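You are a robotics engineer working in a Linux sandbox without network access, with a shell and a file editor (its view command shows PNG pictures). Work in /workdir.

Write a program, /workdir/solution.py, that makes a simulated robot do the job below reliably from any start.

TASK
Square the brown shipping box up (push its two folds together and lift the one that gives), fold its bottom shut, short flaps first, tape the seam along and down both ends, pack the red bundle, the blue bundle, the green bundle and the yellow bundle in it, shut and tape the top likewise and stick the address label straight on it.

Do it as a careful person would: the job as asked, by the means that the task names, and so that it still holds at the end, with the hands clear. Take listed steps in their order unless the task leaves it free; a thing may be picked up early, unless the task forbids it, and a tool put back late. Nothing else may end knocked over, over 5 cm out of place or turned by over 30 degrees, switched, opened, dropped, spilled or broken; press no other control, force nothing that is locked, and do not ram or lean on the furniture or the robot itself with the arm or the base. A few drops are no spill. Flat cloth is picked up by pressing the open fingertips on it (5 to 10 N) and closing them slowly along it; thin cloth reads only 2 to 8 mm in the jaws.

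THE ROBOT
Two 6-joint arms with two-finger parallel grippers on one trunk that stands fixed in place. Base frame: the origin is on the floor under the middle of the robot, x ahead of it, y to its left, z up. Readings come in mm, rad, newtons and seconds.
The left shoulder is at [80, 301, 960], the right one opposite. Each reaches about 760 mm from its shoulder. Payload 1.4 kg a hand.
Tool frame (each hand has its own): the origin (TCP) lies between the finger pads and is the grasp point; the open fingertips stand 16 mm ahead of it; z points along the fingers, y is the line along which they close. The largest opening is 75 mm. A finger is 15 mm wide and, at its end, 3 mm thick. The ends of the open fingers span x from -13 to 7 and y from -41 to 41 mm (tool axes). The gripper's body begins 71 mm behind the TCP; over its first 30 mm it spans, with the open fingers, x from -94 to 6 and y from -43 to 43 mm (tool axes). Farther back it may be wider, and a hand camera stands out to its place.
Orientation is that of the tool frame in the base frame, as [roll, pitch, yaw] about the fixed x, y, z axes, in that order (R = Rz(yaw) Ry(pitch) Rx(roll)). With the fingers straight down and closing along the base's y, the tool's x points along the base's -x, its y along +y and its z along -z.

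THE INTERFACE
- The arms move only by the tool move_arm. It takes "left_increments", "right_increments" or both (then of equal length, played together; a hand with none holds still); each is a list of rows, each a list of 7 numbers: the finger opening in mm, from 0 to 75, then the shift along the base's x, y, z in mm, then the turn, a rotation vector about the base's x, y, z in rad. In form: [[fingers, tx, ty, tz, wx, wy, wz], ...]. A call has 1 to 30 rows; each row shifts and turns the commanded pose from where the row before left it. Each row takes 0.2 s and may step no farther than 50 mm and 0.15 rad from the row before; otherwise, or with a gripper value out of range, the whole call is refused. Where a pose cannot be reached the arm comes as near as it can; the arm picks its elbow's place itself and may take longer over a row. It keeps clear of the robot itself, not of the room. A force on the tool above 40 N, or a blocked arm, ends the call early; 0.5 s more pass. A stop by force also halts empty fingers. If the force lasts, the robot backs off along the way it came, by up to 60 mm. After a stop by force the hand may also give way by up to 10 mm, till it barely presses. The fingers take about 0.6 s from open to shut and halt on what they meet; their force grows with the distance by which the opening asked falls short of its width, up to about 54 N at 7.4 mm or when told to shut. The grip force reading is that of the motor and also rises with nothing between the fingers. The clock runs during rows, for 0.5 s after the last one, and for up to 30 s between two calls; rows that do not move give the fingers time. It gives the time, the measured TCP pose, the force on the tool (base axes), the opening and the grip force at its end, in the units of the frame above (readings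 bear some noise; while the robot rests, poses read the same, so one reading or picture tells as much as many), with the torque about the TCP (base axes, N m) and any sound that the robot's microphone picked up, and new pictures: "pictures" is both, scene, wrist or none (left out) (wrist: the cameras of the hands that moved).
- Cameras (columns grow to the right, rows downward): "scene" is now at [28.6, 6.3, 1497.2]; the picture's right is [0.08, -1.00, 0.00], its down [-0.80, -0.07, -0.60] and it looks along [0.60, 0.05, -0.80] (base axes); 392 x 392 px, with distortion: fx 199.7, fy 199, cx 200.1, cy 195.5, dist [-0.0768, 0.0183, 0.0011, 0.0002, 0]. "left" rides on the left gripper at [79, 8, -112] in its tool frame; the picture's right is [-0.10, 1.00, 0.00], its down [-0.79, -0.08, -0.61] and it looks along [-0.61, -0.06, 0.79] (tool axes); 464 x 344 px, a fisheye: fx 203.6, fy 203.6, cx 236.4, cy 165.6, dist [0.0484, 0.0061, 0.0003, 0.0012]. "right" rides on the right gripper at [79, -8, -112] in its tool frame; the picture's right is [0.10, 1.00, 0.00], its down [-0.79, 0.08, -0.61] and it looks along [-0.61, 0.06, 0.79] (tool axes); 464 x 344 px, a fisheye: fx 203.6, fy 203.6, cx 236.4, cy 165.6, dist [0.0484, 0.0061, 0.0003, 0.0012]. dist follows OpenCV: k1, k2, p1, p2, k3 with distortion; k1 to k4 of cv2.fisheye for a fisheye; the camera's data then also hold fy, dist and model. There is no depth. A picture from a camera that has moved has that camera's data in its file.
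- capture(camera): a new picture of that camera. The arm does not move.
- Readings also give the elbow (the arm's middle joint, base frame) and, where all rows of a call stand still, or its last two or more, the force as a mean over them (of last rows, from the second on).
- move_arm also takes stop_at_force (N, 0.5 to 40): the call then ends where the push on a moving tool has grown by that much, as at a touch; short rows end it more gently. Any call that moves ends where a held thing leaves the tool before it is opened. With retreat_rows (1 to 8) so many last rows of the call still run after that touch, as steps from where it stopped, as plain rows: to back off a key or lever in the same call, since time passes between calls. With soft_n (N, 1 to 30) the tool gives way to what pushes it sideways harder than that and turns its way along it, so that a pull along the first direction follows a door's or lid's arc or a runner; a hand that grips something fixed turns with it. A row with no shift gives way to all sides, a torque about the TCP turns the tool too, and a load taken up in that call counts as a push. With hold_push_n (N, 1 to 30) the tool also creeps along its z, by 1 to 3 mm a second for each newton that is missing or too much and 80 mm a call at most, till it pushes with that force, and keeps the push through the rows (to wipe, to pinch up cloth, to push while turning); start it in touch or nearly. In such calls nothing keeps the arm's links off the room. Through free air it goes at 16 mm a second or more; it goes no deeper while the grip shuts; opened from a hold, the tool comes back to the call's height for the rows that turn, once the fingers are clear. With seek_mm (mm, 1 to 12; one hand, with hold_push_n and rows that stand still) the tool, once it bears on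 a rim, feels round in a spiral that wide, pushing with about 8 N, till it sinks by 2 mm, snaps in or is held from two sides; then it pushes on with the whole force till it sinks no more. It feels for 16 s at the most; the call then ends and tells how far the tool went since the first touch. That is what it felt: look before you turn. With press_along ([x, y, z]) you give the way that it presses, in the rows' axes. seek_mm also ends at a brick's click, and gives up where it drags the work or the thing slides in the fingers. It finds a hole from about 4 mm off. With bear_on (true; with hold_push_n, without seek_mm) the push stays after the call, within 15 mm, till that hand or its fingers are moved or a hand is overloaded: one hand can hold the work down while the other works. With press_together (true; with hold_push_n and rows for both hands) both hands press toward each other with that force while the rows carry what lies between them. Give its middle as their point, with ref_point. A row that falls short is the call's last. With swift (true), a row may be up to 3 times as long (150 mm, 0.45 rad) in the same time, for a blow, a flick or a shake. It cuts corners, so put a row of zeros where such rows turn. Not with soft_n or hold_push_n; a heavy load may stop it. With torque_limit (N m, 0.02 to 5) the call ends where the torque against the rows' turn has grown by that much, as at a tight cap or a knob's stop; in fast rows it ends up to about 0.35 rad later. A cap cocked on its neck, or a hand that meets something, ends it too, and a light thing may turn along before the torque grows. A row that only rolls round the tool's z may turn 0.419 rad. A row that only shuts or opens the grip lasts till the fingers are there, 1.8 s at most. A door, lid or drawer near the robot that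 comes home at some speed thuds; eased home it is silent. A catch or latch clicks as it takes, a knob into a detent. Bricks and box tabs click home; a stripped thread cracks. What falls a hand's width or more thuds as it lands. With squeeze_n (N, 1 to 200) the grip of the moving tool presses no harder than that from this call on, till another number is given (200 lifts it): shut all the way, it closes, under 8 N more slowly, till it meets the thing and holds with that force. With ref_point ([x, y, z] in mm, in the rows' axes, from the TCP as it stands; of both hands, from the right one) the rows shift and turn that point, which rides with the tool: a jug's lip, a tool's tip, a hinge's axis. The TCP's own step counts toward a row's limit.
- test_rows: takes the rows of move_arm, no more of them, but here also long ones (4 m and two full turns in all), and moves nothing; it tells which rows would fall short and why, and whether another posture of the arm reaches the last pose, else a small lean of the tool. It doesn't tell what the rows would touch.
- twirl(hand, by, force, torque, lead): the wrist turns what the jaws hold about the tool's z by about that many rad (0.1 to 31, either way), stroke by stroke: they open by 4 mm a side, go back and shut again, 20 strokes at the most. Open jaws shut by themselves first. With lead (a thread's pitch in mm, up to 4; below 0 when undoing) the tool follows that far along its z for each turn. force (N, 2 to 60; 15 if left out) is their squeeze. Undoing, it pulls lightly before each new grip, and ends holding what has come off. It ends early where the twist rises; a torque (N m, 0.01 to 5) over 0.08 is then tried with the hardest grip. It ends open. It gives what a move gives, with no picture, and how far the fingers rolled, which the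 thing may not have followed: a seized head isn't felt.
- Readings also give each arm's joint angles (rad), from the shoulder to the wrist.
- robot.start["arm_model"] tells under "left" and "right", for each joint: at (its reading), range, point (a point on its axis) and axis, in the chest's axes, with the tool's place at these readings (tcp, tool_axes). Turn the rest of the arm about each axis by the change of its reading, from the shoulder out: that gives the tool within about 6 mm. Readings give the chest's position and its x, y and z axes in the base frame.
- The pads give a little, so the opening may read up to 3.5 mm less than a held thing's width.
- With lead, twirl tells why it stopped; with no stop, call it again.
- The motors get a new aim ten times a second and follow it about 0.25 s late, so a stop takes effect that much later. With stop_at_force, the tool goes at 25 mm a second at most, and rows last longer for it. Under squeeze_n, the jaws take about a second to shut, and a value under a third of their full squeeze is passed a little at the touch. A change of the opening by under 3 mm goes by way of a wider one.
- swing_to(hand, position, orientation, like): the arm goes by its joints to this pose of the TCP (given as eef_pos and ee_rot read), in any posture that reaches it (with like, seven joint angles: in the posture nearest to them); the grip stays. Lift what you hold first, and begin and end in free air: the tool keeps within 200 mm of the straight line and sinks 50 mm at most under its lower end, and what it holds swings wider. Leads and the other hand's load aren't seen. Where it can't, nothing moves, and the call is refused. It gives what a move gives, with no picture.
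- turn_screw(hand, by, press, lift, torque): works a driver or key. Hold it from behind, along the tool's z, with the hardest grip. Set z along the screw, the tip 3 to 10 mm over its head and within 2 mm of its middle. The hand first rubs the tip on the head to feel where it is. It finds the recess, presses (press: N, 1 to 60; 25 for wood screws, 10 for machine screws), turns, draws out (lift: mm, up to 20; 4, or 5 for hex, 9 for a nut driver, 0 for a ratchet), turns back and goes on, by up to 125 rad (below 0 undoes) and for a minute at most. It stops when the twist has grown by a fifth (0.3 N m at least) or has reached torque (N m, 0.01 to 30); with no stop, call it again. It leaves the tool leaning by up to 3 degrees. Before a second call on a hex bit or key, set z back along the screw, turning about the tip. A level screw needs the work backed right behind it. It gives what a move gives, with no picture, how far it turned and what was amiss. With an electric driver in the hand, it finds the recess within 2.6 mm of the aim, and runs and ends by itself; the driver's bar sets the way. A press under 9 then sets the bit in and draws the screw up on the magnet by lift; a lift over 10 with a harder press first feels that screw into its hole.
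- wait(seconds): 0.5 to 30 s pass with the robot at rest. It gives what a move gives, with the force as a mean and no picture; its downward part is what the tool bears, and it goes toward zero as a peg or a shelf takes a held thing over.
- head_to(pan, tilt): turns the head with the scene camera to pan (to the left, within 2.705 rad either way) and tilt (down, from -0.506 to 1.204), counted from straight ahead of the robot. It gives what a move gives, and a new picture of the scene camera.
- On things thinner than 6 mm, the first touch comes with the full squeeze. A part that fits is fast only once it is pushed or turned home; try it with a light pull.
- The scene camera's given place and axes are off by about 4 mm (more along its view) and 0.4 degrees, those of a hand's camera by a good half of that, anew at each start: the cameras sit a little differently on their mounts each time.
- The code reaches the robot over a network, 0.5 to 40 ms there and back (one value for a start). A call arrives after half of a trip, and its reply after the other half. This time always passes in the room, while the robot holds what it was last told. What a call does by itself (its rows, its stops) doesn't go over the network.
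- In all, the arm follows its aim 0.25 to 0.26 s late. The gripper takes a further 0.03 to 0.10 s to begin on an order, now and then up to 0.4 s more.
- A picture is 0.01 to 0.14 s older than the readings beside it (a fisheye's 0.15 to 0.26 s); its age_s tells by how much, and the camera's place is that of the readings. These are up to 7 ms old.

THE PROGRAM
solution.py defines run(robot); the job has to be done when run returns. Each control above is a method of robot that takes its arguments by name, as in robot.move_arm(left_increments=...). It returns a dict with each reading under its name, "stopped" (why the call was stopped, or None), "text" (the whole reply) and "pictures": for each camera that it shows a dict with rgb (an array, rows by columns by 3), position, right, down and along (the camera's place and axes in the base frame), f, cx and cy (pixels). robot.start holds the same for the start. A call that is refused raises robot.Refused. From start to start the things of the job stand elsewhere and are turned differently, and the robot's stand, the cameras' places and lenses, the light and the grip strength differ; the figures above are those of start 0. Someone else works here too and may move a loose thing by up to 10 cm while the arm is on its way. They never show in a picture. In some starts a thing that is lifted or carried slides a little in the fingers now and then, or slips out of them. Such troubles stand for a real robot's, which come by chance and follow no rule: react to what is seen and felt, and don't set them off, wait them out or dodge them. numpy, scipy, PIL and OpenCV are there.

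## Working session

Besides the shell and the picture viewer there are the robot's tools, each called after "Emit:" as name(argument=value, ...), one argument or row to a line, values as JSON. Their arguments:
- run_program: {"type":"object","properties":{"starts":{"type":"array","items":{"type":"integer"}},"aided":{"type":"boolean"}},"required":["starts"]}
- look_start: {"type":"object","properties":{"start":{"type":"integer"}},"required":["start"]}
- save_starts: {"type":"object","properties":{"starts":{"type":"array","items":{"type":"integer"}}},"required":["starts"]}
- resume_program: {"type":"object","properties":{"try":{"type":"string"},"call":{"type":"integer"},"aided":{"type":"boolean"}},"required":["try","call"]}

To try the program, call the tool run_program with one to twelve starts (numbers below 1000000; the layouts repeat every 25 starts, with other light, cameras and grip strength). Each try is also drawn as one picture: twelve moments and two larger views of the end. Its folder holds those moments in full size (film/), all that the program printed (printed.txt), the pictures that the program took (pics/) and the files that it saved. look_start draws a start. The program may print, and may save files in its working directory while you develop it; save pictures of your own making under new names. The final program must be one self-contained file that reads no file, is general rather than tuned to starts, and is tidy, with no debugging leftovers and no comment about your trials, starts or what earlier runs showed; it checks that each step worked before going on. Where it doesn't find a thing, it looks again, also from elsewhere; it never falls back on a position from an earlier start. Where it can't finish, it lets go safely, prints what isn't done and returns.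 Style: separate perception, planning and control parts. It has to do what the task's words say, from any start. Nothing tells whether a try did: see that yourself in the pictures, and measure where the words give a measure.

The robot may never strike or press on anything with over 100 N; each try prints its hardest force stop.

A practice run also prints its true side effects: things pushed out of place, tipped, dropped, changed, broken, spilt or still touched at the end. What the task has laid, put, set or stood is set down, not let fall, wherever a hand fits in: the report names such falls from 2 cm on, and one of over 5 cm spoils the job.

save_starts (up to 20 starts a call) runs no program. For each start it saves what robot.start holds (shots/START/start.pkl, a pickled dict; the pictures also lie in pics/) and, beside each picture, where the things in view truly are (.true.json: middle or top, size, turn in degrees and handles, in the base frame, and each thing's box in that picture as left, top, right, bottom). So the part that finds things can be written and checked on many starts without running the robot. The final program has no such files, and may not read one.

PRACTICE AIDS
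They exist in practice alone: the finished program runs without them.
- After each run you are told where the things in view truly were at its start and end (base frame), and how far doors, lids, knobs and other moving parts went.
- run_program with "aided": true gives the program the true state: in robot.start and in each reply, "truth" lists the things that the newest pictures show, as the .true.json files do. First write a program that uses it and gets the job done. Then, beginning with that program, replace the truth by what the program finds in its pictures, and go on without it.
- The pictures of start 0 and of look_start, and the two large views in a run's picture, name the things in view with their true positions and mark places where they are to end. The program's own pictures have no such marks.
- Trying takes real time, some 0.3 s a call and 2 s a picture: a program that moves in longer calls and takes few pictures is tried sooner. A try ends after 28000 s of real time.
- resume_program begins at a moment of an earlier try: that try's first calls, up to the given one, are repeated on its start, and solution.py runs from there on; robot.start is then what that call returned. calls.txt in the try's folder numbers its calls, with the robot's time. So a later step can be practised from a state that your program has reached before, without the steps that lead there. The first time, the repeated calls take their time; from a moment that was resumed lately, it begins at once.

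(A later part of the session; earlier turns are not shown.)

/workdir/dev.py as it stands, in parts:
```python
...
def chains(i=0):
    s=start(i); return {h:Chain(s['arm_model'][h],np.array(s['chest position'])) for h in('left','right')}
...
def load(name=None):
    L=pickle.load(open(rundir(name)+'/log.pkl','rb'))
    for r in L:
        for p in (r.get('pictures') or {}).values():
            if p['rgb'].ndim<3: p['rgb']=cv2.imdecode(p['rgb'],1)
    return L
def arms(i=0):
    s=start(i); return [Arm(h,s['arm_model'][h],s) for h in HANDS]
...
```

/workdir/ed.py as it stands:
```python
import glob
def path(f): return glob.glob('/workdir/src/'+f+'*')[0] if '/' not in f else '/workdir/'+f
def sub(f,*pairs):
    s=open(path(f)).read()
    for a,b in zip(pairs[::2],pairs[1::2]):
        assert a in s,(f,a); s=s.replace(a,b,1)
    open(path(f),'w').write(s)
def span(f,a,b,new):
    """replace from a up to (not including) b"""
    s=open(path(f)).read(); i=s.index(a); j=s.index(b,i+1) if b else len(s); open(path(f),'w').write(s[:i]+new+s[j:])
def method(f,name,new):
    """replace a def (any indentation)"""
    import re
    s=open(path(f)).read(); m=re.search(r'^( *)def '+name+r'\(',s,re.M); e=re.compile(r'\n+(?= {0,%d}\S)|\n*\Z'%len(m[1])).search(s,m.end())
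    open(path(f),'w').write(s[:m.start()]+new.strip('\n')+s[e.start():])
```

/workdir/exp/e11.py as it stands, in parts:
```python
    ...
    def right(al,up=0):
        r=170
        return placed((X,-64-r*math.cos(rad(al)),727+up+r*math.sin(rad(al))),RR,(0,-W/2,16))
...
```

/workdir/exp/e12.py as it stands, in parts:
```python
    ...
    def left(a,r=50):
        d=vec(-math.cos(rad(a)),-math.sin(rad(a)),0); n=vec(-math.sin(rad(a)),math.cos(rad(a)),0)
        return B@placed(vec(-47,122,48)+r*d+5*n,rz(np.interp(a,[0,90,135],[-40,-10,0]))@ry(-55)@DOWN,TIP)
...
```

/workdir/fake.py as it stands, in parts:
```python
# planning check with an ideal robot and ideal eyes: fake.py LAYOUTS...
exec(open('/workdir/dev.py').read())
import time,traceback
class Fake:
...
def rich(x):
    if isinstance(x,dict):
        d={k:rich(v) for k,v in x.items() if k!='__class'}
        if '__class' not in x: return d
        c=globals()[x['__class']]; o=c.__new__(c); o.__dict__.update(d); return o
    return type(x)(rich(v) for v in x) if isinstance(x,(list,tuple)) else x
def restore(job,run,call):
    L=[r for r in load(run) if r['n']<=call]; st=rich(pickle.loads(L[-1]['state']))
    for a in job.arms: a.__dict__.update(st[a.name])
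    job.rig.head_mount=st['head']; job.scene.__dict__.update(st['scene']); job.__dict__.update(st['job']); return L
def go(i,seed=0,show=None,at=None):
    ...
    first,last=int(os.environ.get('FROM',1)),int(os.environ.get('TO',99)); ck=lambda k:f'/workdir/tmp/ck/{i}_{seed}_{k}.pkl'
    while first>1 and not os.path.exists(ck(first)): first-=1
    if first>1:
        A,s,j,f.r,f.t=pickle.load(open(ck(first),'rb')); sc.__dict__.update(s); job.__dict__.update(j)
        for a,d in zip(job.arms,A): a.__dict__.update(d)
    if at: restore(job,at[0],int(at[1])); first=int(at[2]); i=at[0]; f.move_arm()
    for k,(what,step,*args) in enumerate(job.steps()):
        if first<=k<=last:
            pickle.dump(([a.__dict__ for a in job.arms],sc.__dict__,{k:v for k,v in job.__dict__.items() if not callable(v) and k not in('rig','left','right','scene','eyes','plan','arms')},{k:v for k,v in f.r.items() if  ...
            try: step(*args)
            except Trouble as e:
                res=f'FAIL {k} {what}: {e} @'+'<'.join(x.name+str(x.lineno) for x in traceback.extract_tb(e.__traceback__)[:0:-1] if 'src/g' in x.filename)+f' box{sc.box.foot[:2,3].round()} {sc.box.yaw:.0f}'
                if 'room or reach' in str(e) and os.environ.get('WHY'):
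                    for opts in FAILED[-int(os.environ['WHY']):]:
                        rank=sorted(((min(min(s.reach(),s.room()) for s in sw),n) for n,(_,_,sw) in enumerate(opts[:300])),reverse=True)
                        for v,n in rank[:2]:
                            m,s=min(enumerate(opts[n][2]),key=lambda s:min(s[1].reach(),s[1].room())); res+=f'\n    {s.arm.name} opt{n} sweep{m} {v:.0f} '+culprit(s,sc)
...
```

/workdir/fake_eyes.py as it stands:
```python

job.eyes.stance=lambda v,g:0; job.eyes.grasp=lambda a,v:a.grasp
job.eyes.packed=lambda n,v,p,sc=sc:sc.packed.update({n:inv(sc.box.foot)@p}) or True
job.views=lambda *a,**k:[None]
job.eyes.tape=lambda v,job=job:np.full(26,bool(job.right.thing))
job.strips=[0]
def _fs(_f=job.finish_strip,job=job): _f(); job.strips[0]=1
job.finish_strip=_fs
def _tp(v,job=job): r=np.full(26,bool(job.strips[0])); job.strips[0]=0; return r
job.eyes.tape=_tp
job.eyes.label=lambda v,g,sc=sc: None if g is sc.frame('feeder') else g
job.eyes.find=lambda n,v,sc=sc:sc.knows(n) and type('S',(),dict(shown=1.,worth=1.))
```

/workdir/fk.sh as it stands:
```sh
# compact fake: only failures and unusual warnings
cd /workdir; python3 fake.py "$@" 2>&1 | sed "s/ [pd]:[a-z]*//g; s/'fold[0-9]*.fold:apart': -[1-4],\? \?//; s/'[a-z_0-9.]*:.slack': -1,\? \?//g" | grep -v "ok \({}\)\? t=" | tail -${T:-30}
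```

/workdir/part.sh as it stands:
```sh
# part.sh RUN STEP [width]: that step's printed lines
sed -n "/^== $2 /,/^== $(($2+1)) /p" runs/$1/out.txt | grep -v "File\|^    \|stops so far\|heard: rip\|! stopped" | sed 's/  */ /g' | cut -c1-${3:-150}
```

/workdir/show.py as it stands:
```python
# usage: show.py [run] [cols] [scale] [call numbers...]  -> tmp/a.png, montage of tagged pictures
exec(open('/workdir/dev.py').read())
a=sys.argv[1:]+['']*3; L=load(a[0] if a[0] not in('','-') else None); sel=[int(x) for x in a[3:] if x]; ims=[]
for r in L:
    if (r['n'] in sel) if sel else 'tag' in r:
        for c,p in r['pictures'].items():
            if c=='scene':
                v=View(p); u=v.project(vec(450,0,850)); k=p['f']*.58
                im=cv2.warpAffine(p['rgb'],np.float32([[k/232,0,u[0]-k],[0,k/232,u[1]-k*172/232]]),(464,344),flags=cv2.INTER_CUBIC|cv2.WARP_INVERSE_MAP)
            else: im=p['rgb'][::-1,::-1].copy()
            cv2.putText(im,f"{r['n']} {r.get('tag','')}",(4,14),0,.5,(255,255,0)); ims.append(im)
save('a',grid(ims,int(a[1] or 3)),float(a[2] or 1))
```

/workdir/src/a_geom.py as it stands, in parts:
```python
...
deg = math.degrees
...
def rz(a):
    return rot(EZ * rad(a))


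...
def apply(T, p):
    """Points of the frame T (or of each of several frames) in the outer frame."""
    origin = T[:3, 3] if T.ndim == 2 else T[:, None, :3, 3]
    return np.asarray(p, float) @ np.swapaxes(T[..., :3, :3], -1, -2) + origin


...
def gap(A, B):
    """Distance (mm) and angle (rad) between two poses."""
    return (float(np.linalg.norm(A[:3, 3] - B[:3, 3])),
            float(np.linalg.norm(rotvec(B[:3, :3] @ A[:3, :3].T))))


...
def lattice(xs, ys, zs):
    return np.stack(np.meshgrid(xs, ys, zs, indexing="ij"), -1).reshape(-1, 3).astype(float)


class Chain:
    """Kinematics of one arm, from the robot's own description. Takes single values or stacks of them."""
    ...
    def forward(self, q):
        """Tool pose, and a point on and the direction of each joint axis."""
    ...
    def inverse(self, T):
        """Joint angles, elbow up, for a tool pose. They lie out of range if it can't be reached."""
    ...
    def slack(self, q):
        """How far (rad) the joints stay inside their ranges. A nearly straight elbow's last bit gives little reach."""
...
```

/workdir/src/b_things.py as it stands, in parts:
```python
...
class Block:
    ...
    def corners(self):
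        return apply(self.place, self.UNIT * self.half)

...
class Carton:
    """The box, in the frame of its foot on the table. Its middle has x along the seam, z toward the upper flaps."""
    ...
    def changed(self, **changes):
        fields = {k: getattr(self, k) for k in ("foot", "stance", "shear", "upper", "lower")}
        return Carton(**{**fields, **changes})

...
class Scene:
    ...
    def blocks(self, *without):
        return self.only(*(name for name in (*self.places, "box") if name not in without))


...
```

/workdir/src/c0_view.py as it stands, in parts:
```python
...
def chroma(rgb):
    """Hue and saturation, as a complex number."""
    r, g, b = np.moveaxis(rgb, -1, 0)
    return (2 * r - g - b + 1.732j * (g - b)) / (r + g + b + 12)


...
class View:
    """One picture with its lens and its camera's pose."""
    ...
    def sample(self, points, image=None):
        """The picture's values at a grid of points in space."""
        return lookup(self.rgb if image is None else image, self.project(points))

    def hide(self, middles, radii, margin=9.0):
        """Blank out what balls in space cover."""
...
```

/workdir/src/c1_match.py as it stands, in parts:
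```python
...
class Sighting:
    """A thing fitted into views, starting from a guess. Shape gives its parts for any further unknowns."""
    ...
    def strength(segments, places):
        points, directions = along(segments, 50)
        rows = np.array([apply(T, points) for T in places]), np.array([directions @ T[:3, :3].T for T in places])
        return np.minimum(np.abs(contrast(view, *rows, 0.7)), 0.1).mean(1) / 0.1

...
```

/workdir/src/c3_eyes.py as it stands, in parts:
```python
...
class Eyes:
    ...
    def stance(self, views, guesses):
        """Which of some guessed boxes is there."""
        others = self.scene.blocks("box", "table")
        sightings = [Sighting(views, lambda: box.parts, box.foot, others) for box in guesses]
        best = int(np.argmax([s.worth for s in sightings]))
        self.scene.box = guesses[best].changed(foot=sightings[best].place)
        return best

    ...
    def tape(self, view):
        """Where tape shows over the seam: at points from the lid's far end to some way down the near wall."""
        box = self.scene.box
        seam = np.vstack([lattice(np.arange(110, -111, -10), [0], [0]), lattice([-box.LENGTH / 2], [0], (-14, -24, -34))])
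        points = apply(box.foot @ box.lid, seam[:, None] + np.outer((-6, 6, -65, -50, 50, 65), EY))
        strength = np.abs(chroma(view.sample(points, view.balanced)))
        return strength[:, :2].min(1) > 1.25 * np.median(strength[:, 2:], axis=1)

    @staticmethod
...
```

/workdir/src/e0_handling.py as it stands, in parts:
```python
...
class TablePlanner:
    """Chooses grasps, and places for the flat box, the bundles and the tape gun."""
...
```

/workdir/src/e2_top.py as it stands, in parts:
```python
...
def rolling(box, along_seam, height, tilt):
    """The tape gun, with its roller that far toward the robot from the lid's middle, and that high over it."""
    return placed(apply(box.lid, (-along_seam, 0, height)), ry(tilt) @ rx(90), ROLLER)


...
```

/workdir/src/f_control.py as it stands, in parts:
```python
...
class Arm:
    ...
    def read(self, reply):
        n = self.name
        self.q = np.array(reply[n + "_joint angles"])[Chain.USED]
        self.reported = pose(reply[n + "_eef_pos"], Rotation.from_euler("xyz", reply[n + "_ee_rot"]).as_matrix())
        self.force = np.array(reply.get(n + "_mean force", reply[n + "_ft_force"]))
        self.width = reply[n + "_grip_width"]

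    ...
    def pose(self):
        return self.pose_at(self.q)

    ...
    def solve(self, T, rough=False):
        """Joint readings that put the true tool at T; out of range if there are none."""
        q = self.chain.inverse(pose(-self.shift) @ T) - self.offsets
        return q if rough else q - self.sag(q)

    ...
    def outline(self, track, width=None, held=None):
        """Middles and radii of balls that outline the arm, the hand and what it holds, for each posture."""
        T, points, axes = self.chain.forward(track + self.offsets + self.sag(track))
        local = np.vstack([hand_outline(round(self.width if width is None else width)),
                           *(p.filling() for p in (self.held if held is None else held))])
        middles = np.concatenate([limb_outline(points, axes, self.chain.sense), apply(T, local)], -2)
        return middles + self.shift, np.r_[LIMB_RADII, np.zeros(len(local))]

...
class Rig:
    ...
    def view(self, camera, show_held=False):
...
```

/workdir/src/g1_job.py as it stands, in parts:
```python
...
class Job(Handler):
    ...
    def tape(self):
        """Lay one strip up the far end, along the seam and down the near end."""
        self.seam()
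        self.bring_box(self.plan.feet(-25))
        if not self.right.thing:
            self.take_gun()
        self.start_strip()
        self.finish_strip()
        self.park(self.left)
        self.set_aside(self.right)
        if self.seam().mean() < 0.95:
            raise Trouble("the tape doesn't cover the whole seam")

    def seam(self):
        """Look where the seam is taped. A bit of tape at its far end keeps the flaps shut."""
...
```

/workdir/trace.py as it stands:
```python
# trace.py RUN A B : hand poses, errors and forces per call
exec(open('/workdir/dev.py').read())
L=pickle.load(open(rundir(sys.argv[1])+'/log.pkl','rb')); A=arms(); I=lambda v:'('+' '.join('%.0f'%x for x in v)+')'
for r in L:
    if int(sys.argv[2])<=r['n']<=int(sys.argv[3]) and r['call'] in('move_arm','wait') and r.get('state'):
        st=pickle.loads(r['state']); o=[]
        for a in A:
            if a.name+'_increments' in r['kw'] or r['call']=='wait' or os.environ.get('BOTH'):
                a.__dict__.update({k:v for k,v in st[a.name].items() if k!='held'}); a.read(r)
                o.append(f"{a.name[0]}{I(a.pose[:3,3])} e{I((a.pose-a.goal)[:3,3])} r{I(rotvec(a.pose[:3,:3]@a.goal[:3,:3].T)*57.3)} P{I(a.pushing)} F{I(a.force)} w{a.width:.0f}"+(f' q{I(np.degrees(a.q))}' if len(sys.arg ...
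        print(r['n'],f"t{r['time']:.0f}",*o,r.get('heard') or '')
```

```bash
cd /workdir && cat > /tmp/e.py <<'EOF'
exec(open('/workdir/ed.py').read())
sub('c3','''        strength = np.abs(chroma(view.sample(points, view.balanced)))
        return strength[:, :2].min(1) > 1.25 * np.median(strength[:, 2:], axis=1)
''','''        red, green, _ = np.moveaxis(view.sample(points, view.balanced), -1, 0) + 1
        redder = (red / green)[:, :2].min(1) / np.median((red / green)[:, 2:], axis=1)
        return np.r_[redder[:-3] > 1.12, redder[-3:].mean() > 1.035]        # seen at a slant, it looks pale
''','at points from the lid\'s far end to some way down the near wall','at points from the lid\'s far end on, and last on the near wall')
sub('g1','''        if self.seam().mean() < 0.95:
''','''        taped = self.seam()
        if taped.mean() < 0.9 or not taped[-1]:
''')
EOF
python3 /tmp/e.py; sh part.sh 057_start2 3; cat src/c1_match.py; python3 show.py 057_start2 4 0.7 150 154 163 164 165 166 167 168 169 170 171 172
```

```text
== 3 standing the box bottom up [151] t=216
[154] see1 box [456 82] 2 moved1 tilt0
[156] see1 box [455 82] 1 moved1 err[ 4 0 -1] lw89 tilt0
Trying again: the box didn't turn with the hands.
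[171] see1 box [520 52] 16 moved1 tilt90
[172] see1 box [519 53] 17 moved2 tilt90
Trying again: there is no room or reach to turn the box.
[175] see1 box [519 53] 17 moved1 tilt90
[176] see1 box [519 53] 17 moved1 tilt90
Traceback (most recent call last):
<run_path>.NoRoom: there is no room or reach to turn the box
END call 176 real 221 cpu 37
# ============================================================================
# Perception: finding things by their coloured outlines
# ============================================================================
def climb(merit, start, steps, rounds=5):
    """Pattern search for the values with the highest merit."""
    best = np.array(start, float)
    top = merit(best)
    moves = np.diag(np.array(steps, float))
    moves = [*moves, *(a + s * b for i, a in enumerate(moves) for b in moves[:i] for s in (1, -1))]
    for scale in 0.5 ** np.arange(rounds):
        for _ in range(12):
            before = top
            for move, sign in product(moves, (1, -1)):
                trial = best + sign * scale * move
                value = merit(trial)
                if value > top:
                    best, top = trial, value
            if top == before:
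                break
    return best


class Overlay:
    """Lays coloured parts over a patch and tells how well they fit."""

    def __init__(self, patch, parts):
        self.patch = patch
        self.colours = sorted({p.colour for p in parts if p.colour})
        self.evidence = [patch.evidence(c) for c in self.colours]

    def masks(self, parts, place):
        canvas = np.zeros_like(self.patch.clear)
        for part in parts:
            if part.colour:
                self.patch.paint(canvas, apply(place, part.corners()), 1 + self.colours.index(part.colour))
        return [canvas == 1 + k for k in range(len(self.colours))]

    def merit(self, parts, place):
        return sum(e[m].sum() for e, m in zip(self.evidence, self.masks(parts, place)))

    def tally(self, parts, place):
        """Pixel counts: of the thing, of it in view, of the right colour there, and of that colour just around it."""
        masks = self.masks(parts, place)
        whole = np.any(masks, axis=0)
        size = 2 * int(0.07 * math.sqrt(whole.sum())) + 3
        around = (cv2.dilate(whole.astype(np.uint8), np.ones((size, size))) > 0) & ~whole
        return (whole.sum(), self.patch.clear[whole].sum(), sum((e[m] > 0).sum() for e, m in zip(self.evidence, masks)),
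                sum((e[around] > 0).sum() for e, c in zip(self.evidence, self.colours) if c != "dark"))


class Sighting:
    """A thing fitted into views, starting from a guess. Shape gives its parts for any further unknowns."""

    def __init__(self, views, shape, guess, hidden_by=(), unknowns=(), steps=()):
        parts = shape(*unknowns)
        corners = np.vstack([p.corners() for p in parts if p.colour])
        middle, radius = (corners.max(0) + corners.min(0)) / 2, np.linalg.norm(np.ptp(corners, axis=0)) / 2
        centre, half = apply(guess, middle), 1.25 * radius + 40
        overlays = [Overlay(Patch(v, pose(centre, aim(v.pose[:3, 3] - centre, EX + 0.01 * EY)), (half, half), half / 110,
                                  hidden_by), parts) for v in views]
        start, steps = vec(0, 0, 0, *unknowns), vec(8, 8, deg(8 / radius), *steps)

        def guessed(v):
            return shape(*v[3:]), guess @ pose(middle + (v[0], v[1], 0), rz(v[2])) @ pose(-middle)

        def merit(v):
            thing = guessed(v)
            return sum(o.merit(*thing) for o in overlays) - 3 * np.abs((v - start) / steps).sum()

        best = climb(merit, start, steps)
        parts, self.place = guessed(best)
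        self.unknowns = best[3:]
        whole, clear, inside, spilt = np.array([o.tally(parts, self.place) for o in overlays], float).T
        self.shown = (clear / np.maximum(whole, 1)).max()
        self.worth = ramp(self.shown, 0.05, 0.35) * inside.sum() / max((clear + spilt).sum(), 1)     # 1 is perfect


def likely_places(view, parts, guess, half_size, turns, hidden_by=(), count=4):
    """The places, within half_size of a guess, at which the parts best cover their colours."""
    frame = pose(guess[:3, 3])
    overlay = Overlay(Patch(view, frame, half_size, 4.0, hidden_by), parts)
    found = []
    for turn in turns:
        place = nudged(guess, 0, 0, turn)
        masks = overlay.masks(parts, place)
        x, y, w, h = cv2.boundingRect(np.any(masks, axis=0).astype(np.uint8))
        merit = sum(cv2.matchTemplate(e, m[y:y + h, x:x + w].astype(np.float32), cv2.TM_CCORR) / max(m.sum(), 1)
                    for e, m in zip(overlay.evidence, masks))
        _, top, _, (u, v) = cv2.minMaxLoc(merit)
        found.append((top, nudged(place, 4.0 * (u - x), 4.0 * (v - y), 0)))
    places = []
    for _, place in sorted(found, key=lambda f: -f[0]):
        if all(np.greater(gap(place, better), (70, 0.4)).any() for better in places):
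            places.append(place)
    return places[:count]


def along(segments, count):
    """Points spread over segments, and the segments' directions there."""
    segments = np.asarray(segments, float)
    s = np.linspace(0.04, 0.96, count)[:, None]
    points = segments[:, :1] * (1 - s) + segments[:, 1:] * s
    return points.reshape(-1, 3), np.repeat([unit(b - a) for a, b in segments], count, axis=0)


def edge_pixels(view, points, directions, camera=None):
    """Where edge points show, and the picture's direction toward the edge's left (seen from above or the front)."""
    pixels = view.project(points, camera)
    tangent = view.project(points + directions, camera) - pixels
    return pixels, tangent[..., ::-1] * (1, -1) / (np.linalg.norm(tangent, axis=-1, keepdims=True) + 1e-9)


def contrast(view, points, directions, blur):
    """By what share the picture is brighter on the left of each edge point than on its right."""
    shade = cv2.GaussianBlur(np.log(view.balanced.mean(-1) + 20), (0, 0), blur)
    pixels, left = edge_pixels(view, points, directions)
    a, b = pixels + 1.3 * blur * left, pixels - 1.3 * blur * left
    return (lookup(shade, a) - lookup(shade, b)) * lookup(view.clear, a) * lookup(view.clear, b)


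LEAFLET_EDGES = along([LEAFLET.corners()[list(ends)] for ends in ((2, 0), (0, 1), (1, 3), (3, 2))], 16)


def find_leaflet(view):
    """The foot of the instruction card that leans behind the box."""
    points, directions = LEAFLET_EDGES
    feet = lattice(np.arange(540, 920, 5), np.arange(-300, 350, 5), [TABLE])
    turns = range(-20, 21, 2)
    merit = np.array([np.clip(contrast(view, points @ rz(t).T + feet[:, None], directions @ rz(t).T, 1.0), -0.15, 0.15)
                      .mean(1) for t in turns])
    turn, foot = np.unravel_index(merit.argmax(), merit.shape)
    return pose(feet[foot], rz(turns[turn]))


def find_table(view):
    """The middle of the table's front edge: the farthest long line across, and between its two side edges."""
    def strength(segments, places):
        points, directions = along(segments, 50)
        rows = np.array([apply(T, points) for T in places]), np.array([directions @ T[:3, :3].T for T in places])
        return np.minimum(np.abs(contrast(view, *rows, 0.7)), 0.1).mean(1) / 0.1

    places = [pose((x, 0, TABLE), rz(turn)) for x in range(160, 420, 3) for turn in np.arange(-14, 14.1, 0.5)]
    front = strength([((0, -520, 0), (0, 520, 0))], places)
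    farthest = max(T[0, 3] for T, s in zip(places, front) if s > 0.75 * front.max())
    edge = max(zip(places, front), key=lambda f: f[1] * (f[0][0, 3] > farthest - 7))[0]
    places = [edge @ pose(EY * y) for y in range(-220, 221, 4)]
    return places[strength([((20, y, 0), (700, y, 0)) for y in (-650, 650)], places).argmax()]
```

View /workdir/tmp/a.png

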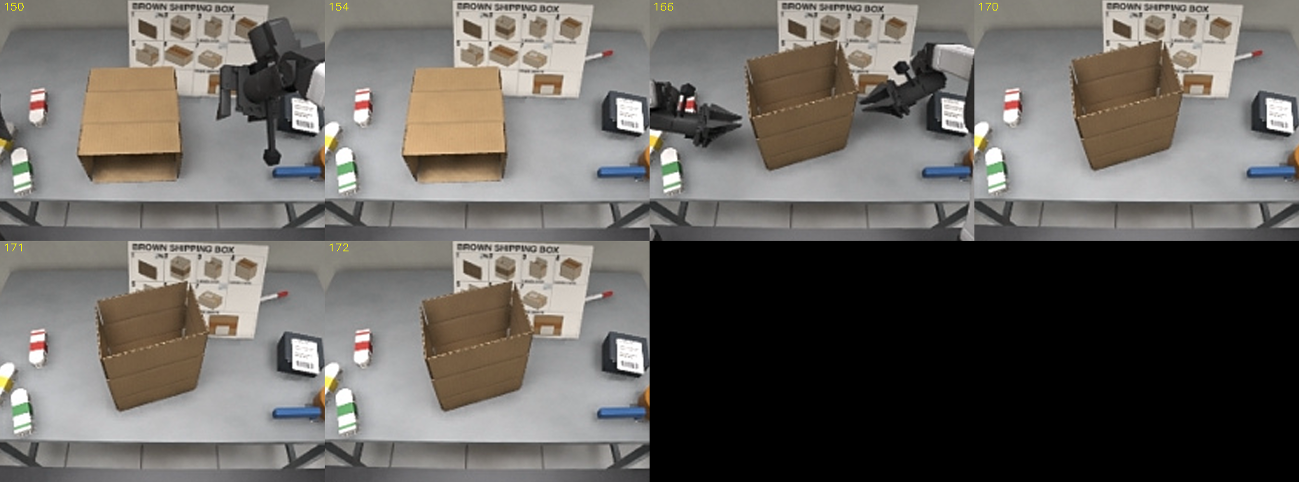

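```bash
cd /workdir && cat dev.py | head -60; cat > stance.py <<'EOF'
# stance.py RUN..: margins of the stance test at each recorded quarter turn
exec(open('/workdir/dev.py').read())
sys.path.insert(0,'/workdir')
import fake
for run in sys.argv[1:]:
    L=load(run); prev=None
    for i,r in enumerate(L):
        if not r.get('state'): continue
        st=fake.rich(pickle.loads(r['state'])); box=st['scene']['box']
        if prev is not None and box is not None and abs(abs(box.stance[2,2])-abs(prev.stance[2,2]))>.5:
            c=next((x for x in L[i+1:i+4] if 'scene' in x['pictures']),None)
            if c:
                f=fake.Fake(); job=fake.Job(f); fake.restore(job,run,c['n']-1)
                v=fake.View(c['pictures']['scene']); v.pose=v.nominal@st['head']
                for a in job.arms: v.hide(*a.outline(a.q))
                out=[]
                hands=(job.left.pose+job.right.pose)[:3,3]/2
                for g in (box,prev.changed(foot=pose(box.foot[:3,3],prev.foot[:3,:3]))):
                    s=fake.Sighting([v],lambda:g.parts,g.foot,job.scene.blocks('box','table'))
                    top=max(p.corners()[:,2].max() for p in g.parts)
                    P=apply(s.place,lattice(np.arange(-60,61,10),np.arange(-60,61,10),[top]))
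                    b=v.sample(P[None]).mean(-1); T=v.sample(apply(job.scene.places['table'],lattice(np.arange(30,400,20),np.arange(-500,500,20),[0]))[None]).mean(-1)
                    out.append(f'worth {s.worth:.3f} moved {gap(s.place,g.foot)[0]:3.0f} {deg(gap(s.place,g.foot)[1]):2.0f} lit {np.median(b)/np.median(T):.2f}')
                print(run,c['n'],'up ' if abs(box.stance[2,2])>.5 else 'lie',' | '.join(out))
        prev=box
EOF
python3 stance.py 057_start{2,3,4,6,8,9} 055_start{0,2,4,6,8} 053_start{0,3}
```

```text
import sys, pickle, json, glob, os
os.environ['OMP_NUM_THREADS']=os.environ['OPENBLAS_NUM_THREADS']='1'
exec(open('/workdir/src/a_geom.py').read())
np.set_printoptions(precision=2, suppress=True, linewidth=170)
def start(i): return pickle.load(open(f'/workdir/shots/{i}/start.pkl','rb'))
def truth0(i):
    T={}
    for c in ['scene','left','right']:
        for t in json.load(open(f'/workdir/shots/{i}/pics/000_{c}.true.json'))['things']: T[t['name']]=t
    return T
def chains(i=0):
    s=start(i); return {h:Chain(s['arm_model'][h],np.array(s['chest position'])) for h in('left','right')}
def save(name,rgb,f=1):
    if f!=1: rgb=cv2.resize(rgb,None,fx=f,fy=f,interpolation=cv2.INTER_CUBIC)
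    cv2.imwrite(f'/workdir/tmp/{name}.png',np.ascontiguousarray(rgb[...,::-1]) if rgb.ndim==3 else rgb)
def grid(ims,n):
    ims=list(ims); h=max(i.shape[0] for i in ims); w=max(i.shape[1] for i in ims)
    ims=[np.pad(i if i.ndim==3 else np.dstack([i]*3),((0,h-i.shape[0]),(0,w-i.shape[1]),(0,0))) for i in ims]
    while len(ims)%n: ims.append(np.zeros_like(ims[0]))
    return np.vstack([np.hstack(ims[r:r+n]) for r in range(0,len(ims),n)])
def ortho(v,x0,x1,y0,y1,z,res=1.0,step=50):
    X,Y=np.meshgrid(np.arange(x1,x0,-res),np.arange(y1,y0,-res),indexing='ij')
    im=v.sample(np.dstack([X,Y,X*0+z])).copy(); o=im.copy()
    for x in range(int(np.ceil(x0/step))*step,int(x1),step):
        r=int((x1-x)/res); cv2.line(o,(0,r),(im.shape[1],r),(0,255,255))
    for y in range(int(np.ceil(y0/step))*step,int(y1),step):
        c=int((y1-y)/res); cv2.line(o,(c,0),(c,im.shape[0]),(0,255,255))
    im=cv2.addWeighted(im,.8,o,.2,0)
    for x in range(int(np.ceil(x0/step))*step,int(x1),step): cv2.putText(im,str(x),(2,int((x1-x)/res)+4),0,.35,(255,255,0))
    for y in range(int(np.ceil(y0/step))*step,int(y1),step): cv2.putText(im,str(y),(int((y1-y)/res)-14,10),0,.35,(255,255,0))
    return im
for _f in sorted(glob.glob('/workdir/src/*.py'))[1:]: exec(compile(open(_f).read(),_f,'exec'))
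def rundir(name=None): return sorted(glob.glob(f'/workdir/runs/{name or ""}*'))[-1]
def load(name=None):
    L=pickle.load(open(rundir(name)+'/log.pkl','rb'))
    for r in L:
        for p in (r.get('pictures') or {}).values():
            if p['rgb'].ndim<3: p['rgb']=cv2.imdecode(p['rgb'],1)
    return L
def arms(i=0):
    s=start(i); return [Arm(h,s['arm_model'][h],s) for h in HANDS]
def truths(L):
    T={}
    for r in L:
        for t in r.get('truth') or []: T[t['name'].replace('brown shipping box','').strip() or 'box']=t
    return T
def true_places(T):
    P={}
    for k,t in T.items():
        if 'bundle' in k: P[k.split()[0]]=pose(t['centre'],rz(t['yaw']))
        if k=='blue tape gun': P['gun']=placed(t['centre'],rz(t['yaw']),(87,19,0))
        if k=='address label': P['feeder']=pose(t['centre'],rz(t['yaw']+90))
    return P
def true_flat(T):
    t=T['back wall']; d=np.subtract(T['left wall']['centre'],t['pivot']); yaw=bearing(d)
    return Carton(pose(vec(*t['pivot'][:2],740)+rz(yaw)@vec(205,0,0),rz(yaw-90)),Carton.LYING,2.)
class Replay:
    def __init__(s,L): s.start=dict(L[0]); s.start.setdefault('arm_model',start(0)['arm_model']); s.r=None
    def capture(s,camera): return s.r
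def replay(L): return Rig(Replay(L),Scene())
057_start2 166 up  worth 0.930 moved  41  9 lit 0.78 | worth 0.936 moved  88 14 lit 0.77
057_start3 100 up  worth 0.950 moved  56  8 lit 0.87 | worth 0.918 moved 108  0 lit 0.84
057_start3 241 lie worth 0.930 moved  34  1 lit 1.11 | worth 0.909 moved  50  1 lit 1.14
057_start3 254 up  worth 0.912 moved   4  3 lit 0.79 | worth 0.855 moved  16  0 lit 0.82
057_start4 140 up  worth 0.966 moved   7  1 lit 0.94 | worth 0.932 moved  54  7 lit 0.90
057_start6 148 up  worth 0.978 moved   5  0 lit 0.70 | worth 0.933 moved  52  5 lit 0.67
057_start6 274 lie worth 0.955 moved  34  4 lit 1.10 | worth 0.910 moved  47  4 lit 1.17
057_start6 287 up  worth 0.943 moved   5  1 lit 0.69 | worth 0.882 moved  14  3 lit 0.70
057_start8 152 up  worth 0.983 moved  34  3 lit 0.79 | worth 0.896 moved  89  6 lit 0.73
057_start8 285 lie worth 0.945 moved  66  0 lit 1.09 | worth 0.899 moved  78  1 lit 1.11
057_start8 298 up  worth 0.954 moved   8  4 lit 0.76 | worth 0.904 moved  20  1 lit 0.79
057_start9 125 up  worth 0.965 moved   6  0 lit 0.91 | worth 0.918 moved  54  4 lit 0.88
057_start9 245 lie worth 0.952 moved   3  0 lit 1.11 | worth 0.927 moved   8  0 lit 1.14
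057_start9 256 up  worth 0.934 moved   2  2 lit 0.73 | worth 0.897 moved  14  1 lit 0.76
055_start0 140 up  worth 0.964 moved  11  0 lit 0.99 | worth 0.922 moved  57  4 lit 0.97
055_start2 178 up  worth 0.920 moved  48 11 lit 0.74 | worth 0.927 moved  97 15 lit 0.72
055_start4 124 up  worth 0.732 moved 103  7 lit 0.68 | worth 0.748 moved 143  9 lit 0.65
055_start4 161 up  worth 0.811 moved  86 43 lit 0.77 | worth 0.678 moved  43  7 lit 0.72
055_start6 147 up  worth 0.971 moved  11  1 lit 0.75 | worth 0.922 moved  57  8 lit 0.73
055_start6 369 lie worth 0.951 moved  78  2 lit 1.09 | worth 0.897 moved  92  3 lit 1.15
055_start6 382 up  worth 0.943 moved   6  2 lit 0.68 | worth 0.882 moved  16  1 lit 0.70
055_start8 172 up  worth 0.976 moved   9  1 lit 0.91 | worth 0.914 moved  55  5 lit 0.84
055_start8 297 lie worth 0.946 moved  38  1 lit 1.11 | worth 0.905 moved  48  0 lit 1.14
055_start8 310 up  worth 0.960 moved   8  3 lit 0.77 | worth 0.900 moved  23  0 lit 0.79
053_start0 114 up  worth 0.971 moved   2  2 lit 1.00 | worth 0.917 moved  46  4 lit 0.97
053_start0 248 lie worth 0.922 moved   8  2 lit 1.13 | worth 0.919 moved  21  1 lit 1.21
053_start0 258 up  worth 0.897 moved   5  3 lit 0.77 | worth 0.853 moved   9  0 lit 0.80
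053_start3 95 up  worth 0.879 moved  31  6 lit 1.05 | worth 0.968 moved  33  4 lit 1.06
```

```bash
cd /workdir && sh part.sh 057_start4 4; sh part.sh 057_start4 5; cat > /tmp/t.py <<'EOF'
exec(open('/workdir/dev.py').read())
L,R=arms()
stops=[(-165,10,87),(-160,-46,87),(-140,-4,85),(-140,30,70),(-110,32,58),(0,12,50),(110,12,42),(155,10,40),(136,-56,40)]
G=TablePlanner.TAPING_GRASP
for lower in (Carton.OPEN,Carton.SHUT):
  for yaw in (-15,-25,-35):
    for y in (-15,25,65):
        row=[]
        for x in (420,440,460,480,500):
            b=Carton(pose((x,y,740),rz(yaw)),upper=Carton.SHUT,lower=lower)
            q=R.solve(np.array([b.foot@rolling(b,*s)@G for s in stops]),rough=True); s=np.degrees(R.chain.slack(q))
            row.append(f'{s.min():4.0f}@{s.argmin()}')
        print(lower[0],yaw,y,*row)
EOF
python3 /tmp/t.py
```

```text
== 4 folding the bottom shut [141] t=218
[142] see1 box [490 29] -82 moved0 err[ 2 3 -2] lw86 tilt90
[143] see1 box [490 29] -82 moved0 err[ 2 3 -2] lw86 tilt90
[146] see1 box [490 33] -79 moved4 err[1 7 1] lw86 tilt90
[154] see1 box [495 6] -75 moved15 err[1 7 1] lw86 tilt90
[156] see1 box [496 5] -75 moved1 err[1 6 1] lw86 tilt90
[163] see1 box [503 11] -78 moved10 err[0 4 2] lb89 lw88 rb110 tilt90
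[165] see1 box [505 9] -81 moved3 err[ 2 1 -1] lb89 lw88 rb109 tilt90
[176] see1 box [486 27] -26 moved2 err[-1 3 -1] kb39 lb89 lw88 rb92 tilt90
[177] see1 box [484 27] -25 moved2 err[-4 3 0] kb39 lb89 lw88 rb92 tilt90
[179] see1 box [487 23] -24 moved5 err[ 0 -1 1] kb39 lb89 lw88 rb92 tilt90
[185] see1 box [490 19] -25 moved5 err[ 1 -1 0] kb90 lb90 lw88 rb92 tilt90
[188] see1 box [490 19] -24 moved0 err[1 0 1] kb90 fb90 lb90 lw88 rb92 tilt90
[191] t=303.0 4: kbf=53 ktf=-0 kw=92 box[449.0, -60.0, 876.0] yaw-26.0 tilt90 fbf=52 ftf=1 lbf=90 ltf=0 lw=88 rbf=92 rw=88
== 5 taping the bottom [191] t=303
== 5 taping the bottom [191] t=303
[193] see1 box [492 17] -24 moved3 tilt90
[194] tape ..........................
[195] see1 box [492 17] -25 moved0 tilt90
[200] see2 gun [ 414 -551] 77 moved3 err[-7 -5 0] 
[208] see1 box [492 17] -25 moved0 err[2 0 1] kb53 fb52 lb90 lw88 rb92 tilt90
[210] see1 box [491 17] -24 moved1 err[1 0 2] kb53 fb52 lb90 lw88 rb92 tilt90
[215] see1 box [492 21] -25 moved4 err[0 1 1] kb90 fb90 lb90 lw88 tilt90
Trying again: the right arm can't reach [ 660. -56. 1136.].
[229] see1 box [498 13] -24 moved10 tilt90
[230] tape ..........................
[231] see1 box [500 12] -24 moved2 tilt90
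[232] see1 gun [ 403 -473] 71 moved4 err[-6 -4 0] 
[236] see2 gun [ 403 -473] 72 moved0 err[-5 -4 1] 
 [240] STOP stopped in row 7 (right hand): the held thing left the tool; the commanded pose is now the measured one
Trying again: the robot stopped a move (stopped in row 7 (right hand): the held thing left the tool; the commanded pose is now the measured one).
[246] see1 box [499 13] -24 moved1 tilt90
[247] tape ..........................
[248] see1 box [499 13] -25 moved0 tilt90
[249] see1 gun [ 420 -479] 76 err[-4 -5 1] 
[253] see2 gun [ 418 -478] 75 moved3 err[-6 -4 0] 
Traceback (most recent call last):
<run_path>.NoRoom: there is no free way for the right arm
END call 258 real 397 cpu 85
0 -15 -15   15@0   -0@0  -15@0  -31@0  -48@0
0 -15 25   11@0   -4@0  -19@0  -36@0  -52@0
0 -15 65    4@0  -11@0  -27@0  -43@0  -59@0
0 -25 -15   33@8   33@0   18@0    3@0  -12@0
0 -25 25   38@0   29@0   14@0   -1@0  -16@0
0 -25 65   36@0   22@0    7@0   -7@0  -23@0
0 -35 -15   42@0   42@0   42@0   36@0   21@0
0 -35 25   45@7   47@0   46@0   32@0   17@0
0 -35 65   45@7   48@7   40@0   25@0   11@0
90 -15 -15   11@8   12@8   12@8    2@0  -14@0
90 -15 25   18@8   18@8   14@0   -2@0  -19@0
90 -15 65   22@8   21@8    7@0   -9@0  -26@0
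90 -25 -15   21@8   20@8   20@8   20@8   21@8
90 -25 25   25@8   24@8   24@8   24@8   17@0
90 -25 65   29@8   29@8   29@8   26@0   10@0
90 -35 -15   28@8   28@8   28@8   28@8   28@8
90 -35 25   33@8   32@8   32@8   32@8   32@8
90 -35 65   38@8   38@8   37@8   37@8   38@8
```

```bash
cd /workdir && sh fk.sh 057_start4:248:5; sh part.sh 057_start8 13; WHY=3 sh fk.sh 057_start8:624:13; python3 show.py 057_start8 4 0.7 608 612 621 622 625 627 628 641 642 643; BOTH= python3 trace.py 057_start8 628 640
```

```text
057_start4/0 FAIL 5 taping the bottom: the tape gun isn't to be seen @locate65<approach70<pick98<take_gun238<tape277 box[499.  13.] -25  t=6 cpu=0
== 13 sticking the label on [606] t=971
[607] see1 box [433 17] -26 moved2 tilt90
[608] see1 box [432 16] -26 moved1 tilt90
[610] see1 box [433 16] -26 moved1 err[ 5 -5 0] kb90 kt90 fb90 ft90 lb90 lt90 lw88 rb90 rt90 tilt90
[617] see1 feeder [ 579 -804] 72 moved337 err[ 177 -292 56] 
Trying again: there is no room or reach to take the label and lay it on the box.
[621] see1 box [434 92] 0 moved3 tilt90
[622] see1 gun [ 204 -688] 15 moved9 err[ 0 -8 1] 
[623] see1 box [433 92] 1 moved1 tilt90
[628] see2 gun [ 204 -682] 14 moved5 err[ 0 -3 0] 
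 [634] STOP stopped in row 9 (right hand): the arm was blocked; the commanded pose is now the measured one
 [635] STOP stopped in row 7 (right hand): the arm was blocked; the commanded pose is now the measured one
Trying again: the robot stopped a move (stopped in row 7 (right hand): the arm was blocked; the commanded pose is now the measured one).
 [639] STOP stopped in row 13 (right hand): the arm was blocked; the commanded pose is now the measured one
 [640] STOP stopped in row 8 (right hand): the arm was blocked; the commanded pose is now the measured one
[645] see1 box [433 92] 0 moved1 tilt90
[646] see1 gun NOT FOUND 
[649] see1 gun NOT FOUND 
[652] see1 gun NOT FOUND 
[655] see1 gun NOT FOUND 
Traceback (most recent call last):
<run_path>.Trouble: the tape gun isn't to be seen
END call 657 real 948 cpu 90
057_start8/0 FAIL 13 sticking the label on: there is no room or reach to turn the box @approach72<tip118<label393 box[433.  92.] 1
    right opt3 sweep2 -8 slack j6:2@1 box:-2@0/[  6 -19 -14]
    right opt0 sweep2 -9 slack j6:3@1 box:-2@0/[-68 -26 -35] body:-5@1/limb13
    right opt1 sweep0 -2 slack j6:-1@3 box:-2@2/[-24 -11   6] body:11@3/limb13
    right opt3 sweep2 -6 slack j6:5@1 box:-2@0/[-11 -27 -71] body:10@1/limb12
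    right opt3 sweep2 -8 slack j4:7@1 box:-4@0/limb13
    right opt4 sweep2 -8 slack j6:1@1 box:-2@1/[ -9 -26 -35]
     t=24 cpu=2
629 t1002 r(225 -674 832) e(-1 3 -7) r(1 0 0) P(0 0 0) F(1 -5 -1) w54 
630 t1002 r(226 -676 840) e(-0 1 1) r(0 -0 -0) P(0 0 0) F(2 -3 -1) w54 
631 t1004 r(233 -672 765) e(-0 2 -0) r(0 -0 -1) P(0 0 0) F(-1 -0 1) w54 
632 t1006 r(234 -673 764) e(0 1 -0) r(0 -0 -1) P(0 0 0) F(-1 -1 3) w22 
633 t1008 r(228 -676 839) e(2 0 0) r(-0 -0 0) P(0 0 0) F(-0 1 -3) w22 
634 t1010 r(312 -580 930) e(0 0 0) r(0 0 0) P(0 0 0) F(-4 2 1) w21 
635 t1012 l(199 560 999) e(0 0 0) r(0 0 0) P(0 0 0) F(1 0 0) w75 r(340 -538 937) e(0 0 0) r(0 0 0) P(0 0 0) F(-2 -0 3) w22 
636 t1014 l(198 560 999) e(-1 0 -0) r(0 -0 0) P(0 0 0) F(0 0 -1) w75 r(338 -543 940) e(-2 -6 3) r(-1 0 -1) P(0 0 0) F(1 -1 -1) w22 
639 t1024 r(349 -637 923) e(0 0 0) r(0 0 0) P(0 0 0) F(-0 -2 -0) w22 
640 t1027 l(199 560 1000) e(0 0 0) r(0 0 0) P(0 0 0) F(-1 -0 0) w75 r(350 -637 922) e(0 0 0) r(0 0 0) P(0 0 0) F(-1 -2 1) w22 
```

View /workdir/tmp/a.png

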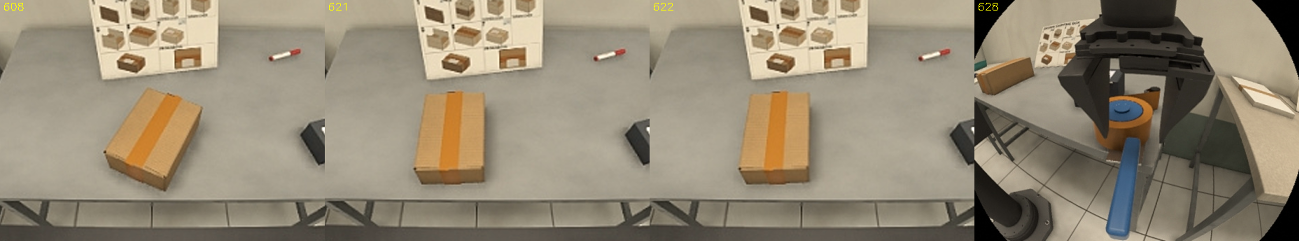

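```bash
cd /workdir && cat > lagq.py <<'EOF'
# lagq.py RUN..: command-measured lag of the burdened right arm at the end of calls
exec(open('/workdir/dev.py').read())
sys.path.insert(0,'/workdir')
from fake import rich
for run in sys.argv[1:]:
    L=load(run); rows=[]
    for p,r in zip(L,L[1:]):
        if r['call']=='move_arm' and 'right_increments' in r['kw'] and p.get('state'):
            st=pickle.loads(p['state'])['right']
            if st['thing']!='gun': continue
            cmd=st['told'][:3,3]+np.array(r['kw']['right_increments'])[:,1:4].sum(0)
            C=chains()['right']; meas=C.forward(np.array(r['right_joint angles'])[Chain.USED])[0][:3,3]
            s2=pickle.loads(r['state'])['right']; goal=C.forward(s2['aimed'])[0][:3,3]
            rows.append((np.linalg.norm(cmd-meas),r['n'],(cmd-meas).round(),(goal-meas).round(),np.linalg.norm(r['right_ft_force']).round(1),np.linalg.norm(s2['push']).round(),(r['stopped'] or '')[:30],len(r['kw']['right_increments']),round(deg(math.acos(-st['grasp'][2,2])))))
    print(run,len(rows))
    for x in sorted([x for x in rows if x[5]==0],key=lambda x:-x[0])[:6]: print('  %.0f'%x[0],*x[1:])
EOF
python3 lagq.py 057_start{8,3,6,9,4}
```

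```text
057_start8 58
  284 634 [137. 234. -85.] [0. 0. 0.] 4.0 0.0 stopped in row 9 (right hand): 13 15
  239 635 [108. 192. -92.] [0. 0. 0.] 3.5 0.0 stopped in row 7 (right hand): 8 15
  143 639 [  5. 119. -80.] [0. 0. 0.] 1.7 0.0 stopped in row 13 (right hand) 13 15
  143 640 [  4. 120. -78.] [0. 0. 0.] 2.0 0.0 stopped in row 8 (right hand): 8 15
  45 575 [ 5.  3. 45.] [-0.  0.  8.] 4.5 0.0  3 14
  39 574 [ 6.  3. 38.] [0. 0. 9.] 4.5 0.0  3 14
057_start3 101
  43 514 [13.  2. 40.] [ 1. -0.  6.] 8.4 0.0  3 13
  42 636 [12.  2. 41.] [2. 1. 6.] 5.4 0.0  3 13
  41 185 [ 6.  0. 41.] [ 1. -1.  5.] 3.2 0.0  3 12
  39 208 [14.  6. 36.] [ 2. -1.  9.] 8.8 0.0  3 12
  38 513 [13.  3. 36.] [4. 0. 7.] 7.8 0.0  3 13
  38 624 [ 9. -2. 36.] [ 5. -3. 13.] 4.1 0.0  5 10
057_start6 99
  42 628 [14.  7. 39.] [ 4. -1.  7.] 7.7 0.0  3 13
  39 218 [ 1.  4. 39.] [1. 0. 4.] 3.7 0.0  3 13
  39 565 [11.  7. 37.] [ 3. -0.  4.] 8.7 0.0  3 13
  36 503 [10.  8. 34.] [2. 1. 5.] 6.3 0.0  3 13
  36 217 [-0.  4. 36.] [-1. -0.  6.] 5.1 0.0  3 13
  35 627 [11.  8. 33.] [4. 2. 6.] 6.0 0.0  3 13
057_start9 28
  37 179 [ 5. -0. 37.] [ 3. -1. 12.] 6.1 0.0  24 10
  36 191 [ 3.  2. 36.] [-0.  1.  4.] 6.6 0.0  3 13
  33 190 [ 4.  1. 33.] [ 1. -2.  4.] 5.3 0.0  3 13
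  30 189 [ 3.  3. 29.] [-0.  2.  3.] 2.8 0.0  11 13
  25 214 [16. -6. 19.] [ 2. -3.  4.] 4.8 0.0  3 13
  23 193 [ 3.  5. 22.] [ 0.  4. -7.] 2.5 0.0  12 13
057_start4 15
  28 207 [ 1. -3. 28.] [-0. -3.  2.] 4.1 0.0  30 10
  28 219 [ 1. -2. 28.] [-1. -3.  1.] 2.9 0.0  11 12
  27 220 [-0. -0. 27.] [-1. -1.  3.] 6.5 0.0  7 12
  17 44 [13.  1. 10.] [1. 1. 2.] 3.7 0.0  8 15
  14 223 [ 7.  3. 12.] [ 2. -2.  2.] 6.1 0.0  3 12
  14 47 [ 7.  2. 12.] [ 2. -1.  3.] 6.8 0.0  3 15
```

```bash
cd /workdir && cat > /tmp/t.py <<'EOF'
exec(open('/workdir/dev.py').read())
L=load('057_start8'); C=chains()['right']; print(np.degrees(C.lo).round(),np.degrees(C.hi).round())
for p,r in zip(L,L[1:]):
    if r['n'] in (634,635,639,640):
        T=pickle.loads(p['state'])['right']['told']; print(r['n'],r['time'],np.degrees(np.array(r['right_joint angles'])[Chain.USED]).round(), r['right_wrist_torque'],r['right_elbow'])
        for k,row in enumerate(r['kw']['right_increments']):
            T=pose(T[:3,3]+row[1:4],Rotation.from_rotvec(row[4:]).as_matrix()@T[:3,:3]); 
            if k%2==0: print('   ',k+1,T[:3,3].round(),np.degrees(C.inverse(T)).round())
        if r['n']==634: print(r['text'][:200]); print([l for l in r['text'].split('\n') if 'allow' in l])
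EOF
python3 /tmp/t.py
```

```text
[-148.  -88.   19.  -88.    2. -118.] [173. 118. 175.  88. 178. 118.]
634 1010.4 [-31.  20.  99.  49. 122. -30.] [0.12, -0.09, -0.02] [154.4, -356.6, 1207.2]
    1 [ 268. -653.  859.] [-60.  31.  91.  51.  76. -71.]
    3 [ 330. -600.  858.] [-48.  29.  94.  47.  79. -57.]
    5 [ 381. -536.  858.] [-36.  28.  97.  42.  81. -42.]
    7 [ 420. -463.  858.] [-24.  26. 100.  38.  84. -28.]
    9 [ 445. -383.  858.] [-12.  24. 104.  34.  87. -14.]
    11 [ 452. -341.  858.] [ -6.  23. 105.  32.  88.  -7.]
    13 [ 446. -341.  846.] [ -6.  25. 105.  33.  88.  -7.]
time: 1010.4
left_eef_pos: [202.5, 552.6, 1003.0]
left_ee_rot: [3.124, -0.049, -2.227]
left_ft_force: [0.5, -0.6, -0.2]
left_wrist_torque: [0.0, 0.05, 0.02]
left_grip_width: 74.7
left_finger_force: 0.
["right joints allow a turn about the tool's z of: [2.793, -1.396]"]
635 1012.1 [-20.  19. 103.  46. 134. -18.] [-0.41, -0.22, -0.16] [163.3, -336.3, 1210.3]
    1 [ 332. -535.  916.] [-27.  20. 100.  50. 115. -26.]
    3 [ 379. -454.  886.] [-18.  21. 103.  47. 103. -18.]
    5 [ 426. -374.  856.] [ -9.  24. 104.  38.  92. -10.]
    7 [ 448. -337.  842.] [ -6.  26. 105.  32.  87.  -7.]
639 1024.0 [-41.  18. 102.  34.  97. -69.] [0.08, 0.01, -0.07] [135.7, -369.6, 1210.4]
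    1 [ 340. -541.  928.] [-22.  20. 103.  44. 130. -23.]
    3 [ 340. -539.  901.] [-25.  21. 104.  44. 117. -33.]
    5 [ 340. -534.  877.] [-28.  22. 105.  43. 105. -43.]
    7 [ 344. -526.  857.] [-32.  23. 105.  43.  93. -52.]
    9 [ 350. -516.  843.] [-35.  24. 106.  43.  80. -62.]
    11 [ 354. -511.  839.] [-37.  25. 106.  43.  74. -67.]
    13 [ 353. -512.  843.] [-37.  24. 106.  44.  75. -66.]
640 1026.6 [-41.  19. 102.  34.  97. -69.] [0.13, 0.04, -0.01] [141.0, -367.0, 1210.9]
    1 [ 348. -599.  901.] [-40.  19. 103.  38.  91. -68.]
    3 [ 350. -533.  858.] [-37.  22. 105.  43.  79. -66.]
    5 [ 351. -504.  839.] [-36.  25. 106.  44.  74. -66.]
    7 [ 351. -504.  839.] [-36.  25. 106.  44.  74. -66.]
```

```bash
cd /workdir && sh part.sh 057_start9 7; cat fake_eyes.py; python3 show.py 057_start9 4 0.7 277 285 297 308 340 349 380
```

```text
== 7 packing the red bundle [257] t=455
[259] see1 box [440 26] -2 moved1 tilt90
[260] see1 box [440 27] -2 moved1 tilt90
[262] see1 box NOT FOUND kb90 fb90 lb90 rb90
[265] see2 box [444 23] -2 moved5 err[ 1 -4 0] kb90 fb90 rb90 tilt90
[273] see1 red NOT FOUND 
[285] see2 red [674 195] -83 moved4 err[-9 -3 1] 
[296] see1 red NOT FOUND 
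[300] see1 red [557 208] -128 moved7 err[-6 -6 1] 
[308] see2 red [555 212] -129 moved4 err[-8 -2 0] 
[318] see1 red NOT FOUND 
[322] see1 red NOT FOUND 
[325] see1 red NOT FOUND 
[328] see1 red NOT FOUND 
Trying again: the red bundle isn't to be seen.
[334] see1 box [426 88] -26 moved2 tilt90
[335] see1 red NOT FOUND 
[338] see1 red NOT FOUND 
[341] see1 red [537 214] -141 moved27 err[-6 -6 -3] 
[349] see2 red [535 217] -140 moved4 err[-8 -3 -2] 
[360] see1 red NOT FOUND 
[364] see1 red NOT FOUND 
[367] see1 red NOT FOUND 
[370] see1 red NOT FOUND 
Trying again: the red bundle isn't to be seen.
[376] see1 box [425 89] -26 moved1 tilt90
[377] see1 red NOT FOUND 
[380] see1 red NOT FOUND 
[383] see1 red NOT FOUND 
[386] see1 red NOT FOUND 
Traceback (most recent call last):
<run_path>.Trouble: the red bundle isn't to be seen
END call 388 real 537 cpu 68

job.eyes.stance=lambda v,g:0; job.eyes.grasp=lambda a,v:a.grasp
job.eyes.packed=lambda n,v,p,sc=sc:sc.packed.update({n:inv(sc.box.foot)@p}) or True
job.views=lambda *a,**k:[None]
job.eyes.tape=lambda v,job=job:np.full(26,bool(job.right.thing))
job.strips=[0]
def _fs(_f=job.finish_strip,job=job): _f(); job.strips[0]=1
job.finish_strip=_fs
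def _tp(v,job=job): r=np.full(26,bool(job.strips[0])); job.strips[0]=0; return r
job.eyes.tape=_tp
job.eyes.label=lambda v,g,sc=sc: None if g is sc.frame('feeder') else g
job.eyes.find=lambda n,v,sc=sc:sc.knows(n) and type('S',(),dict(shown=1.,worth=1.))
```

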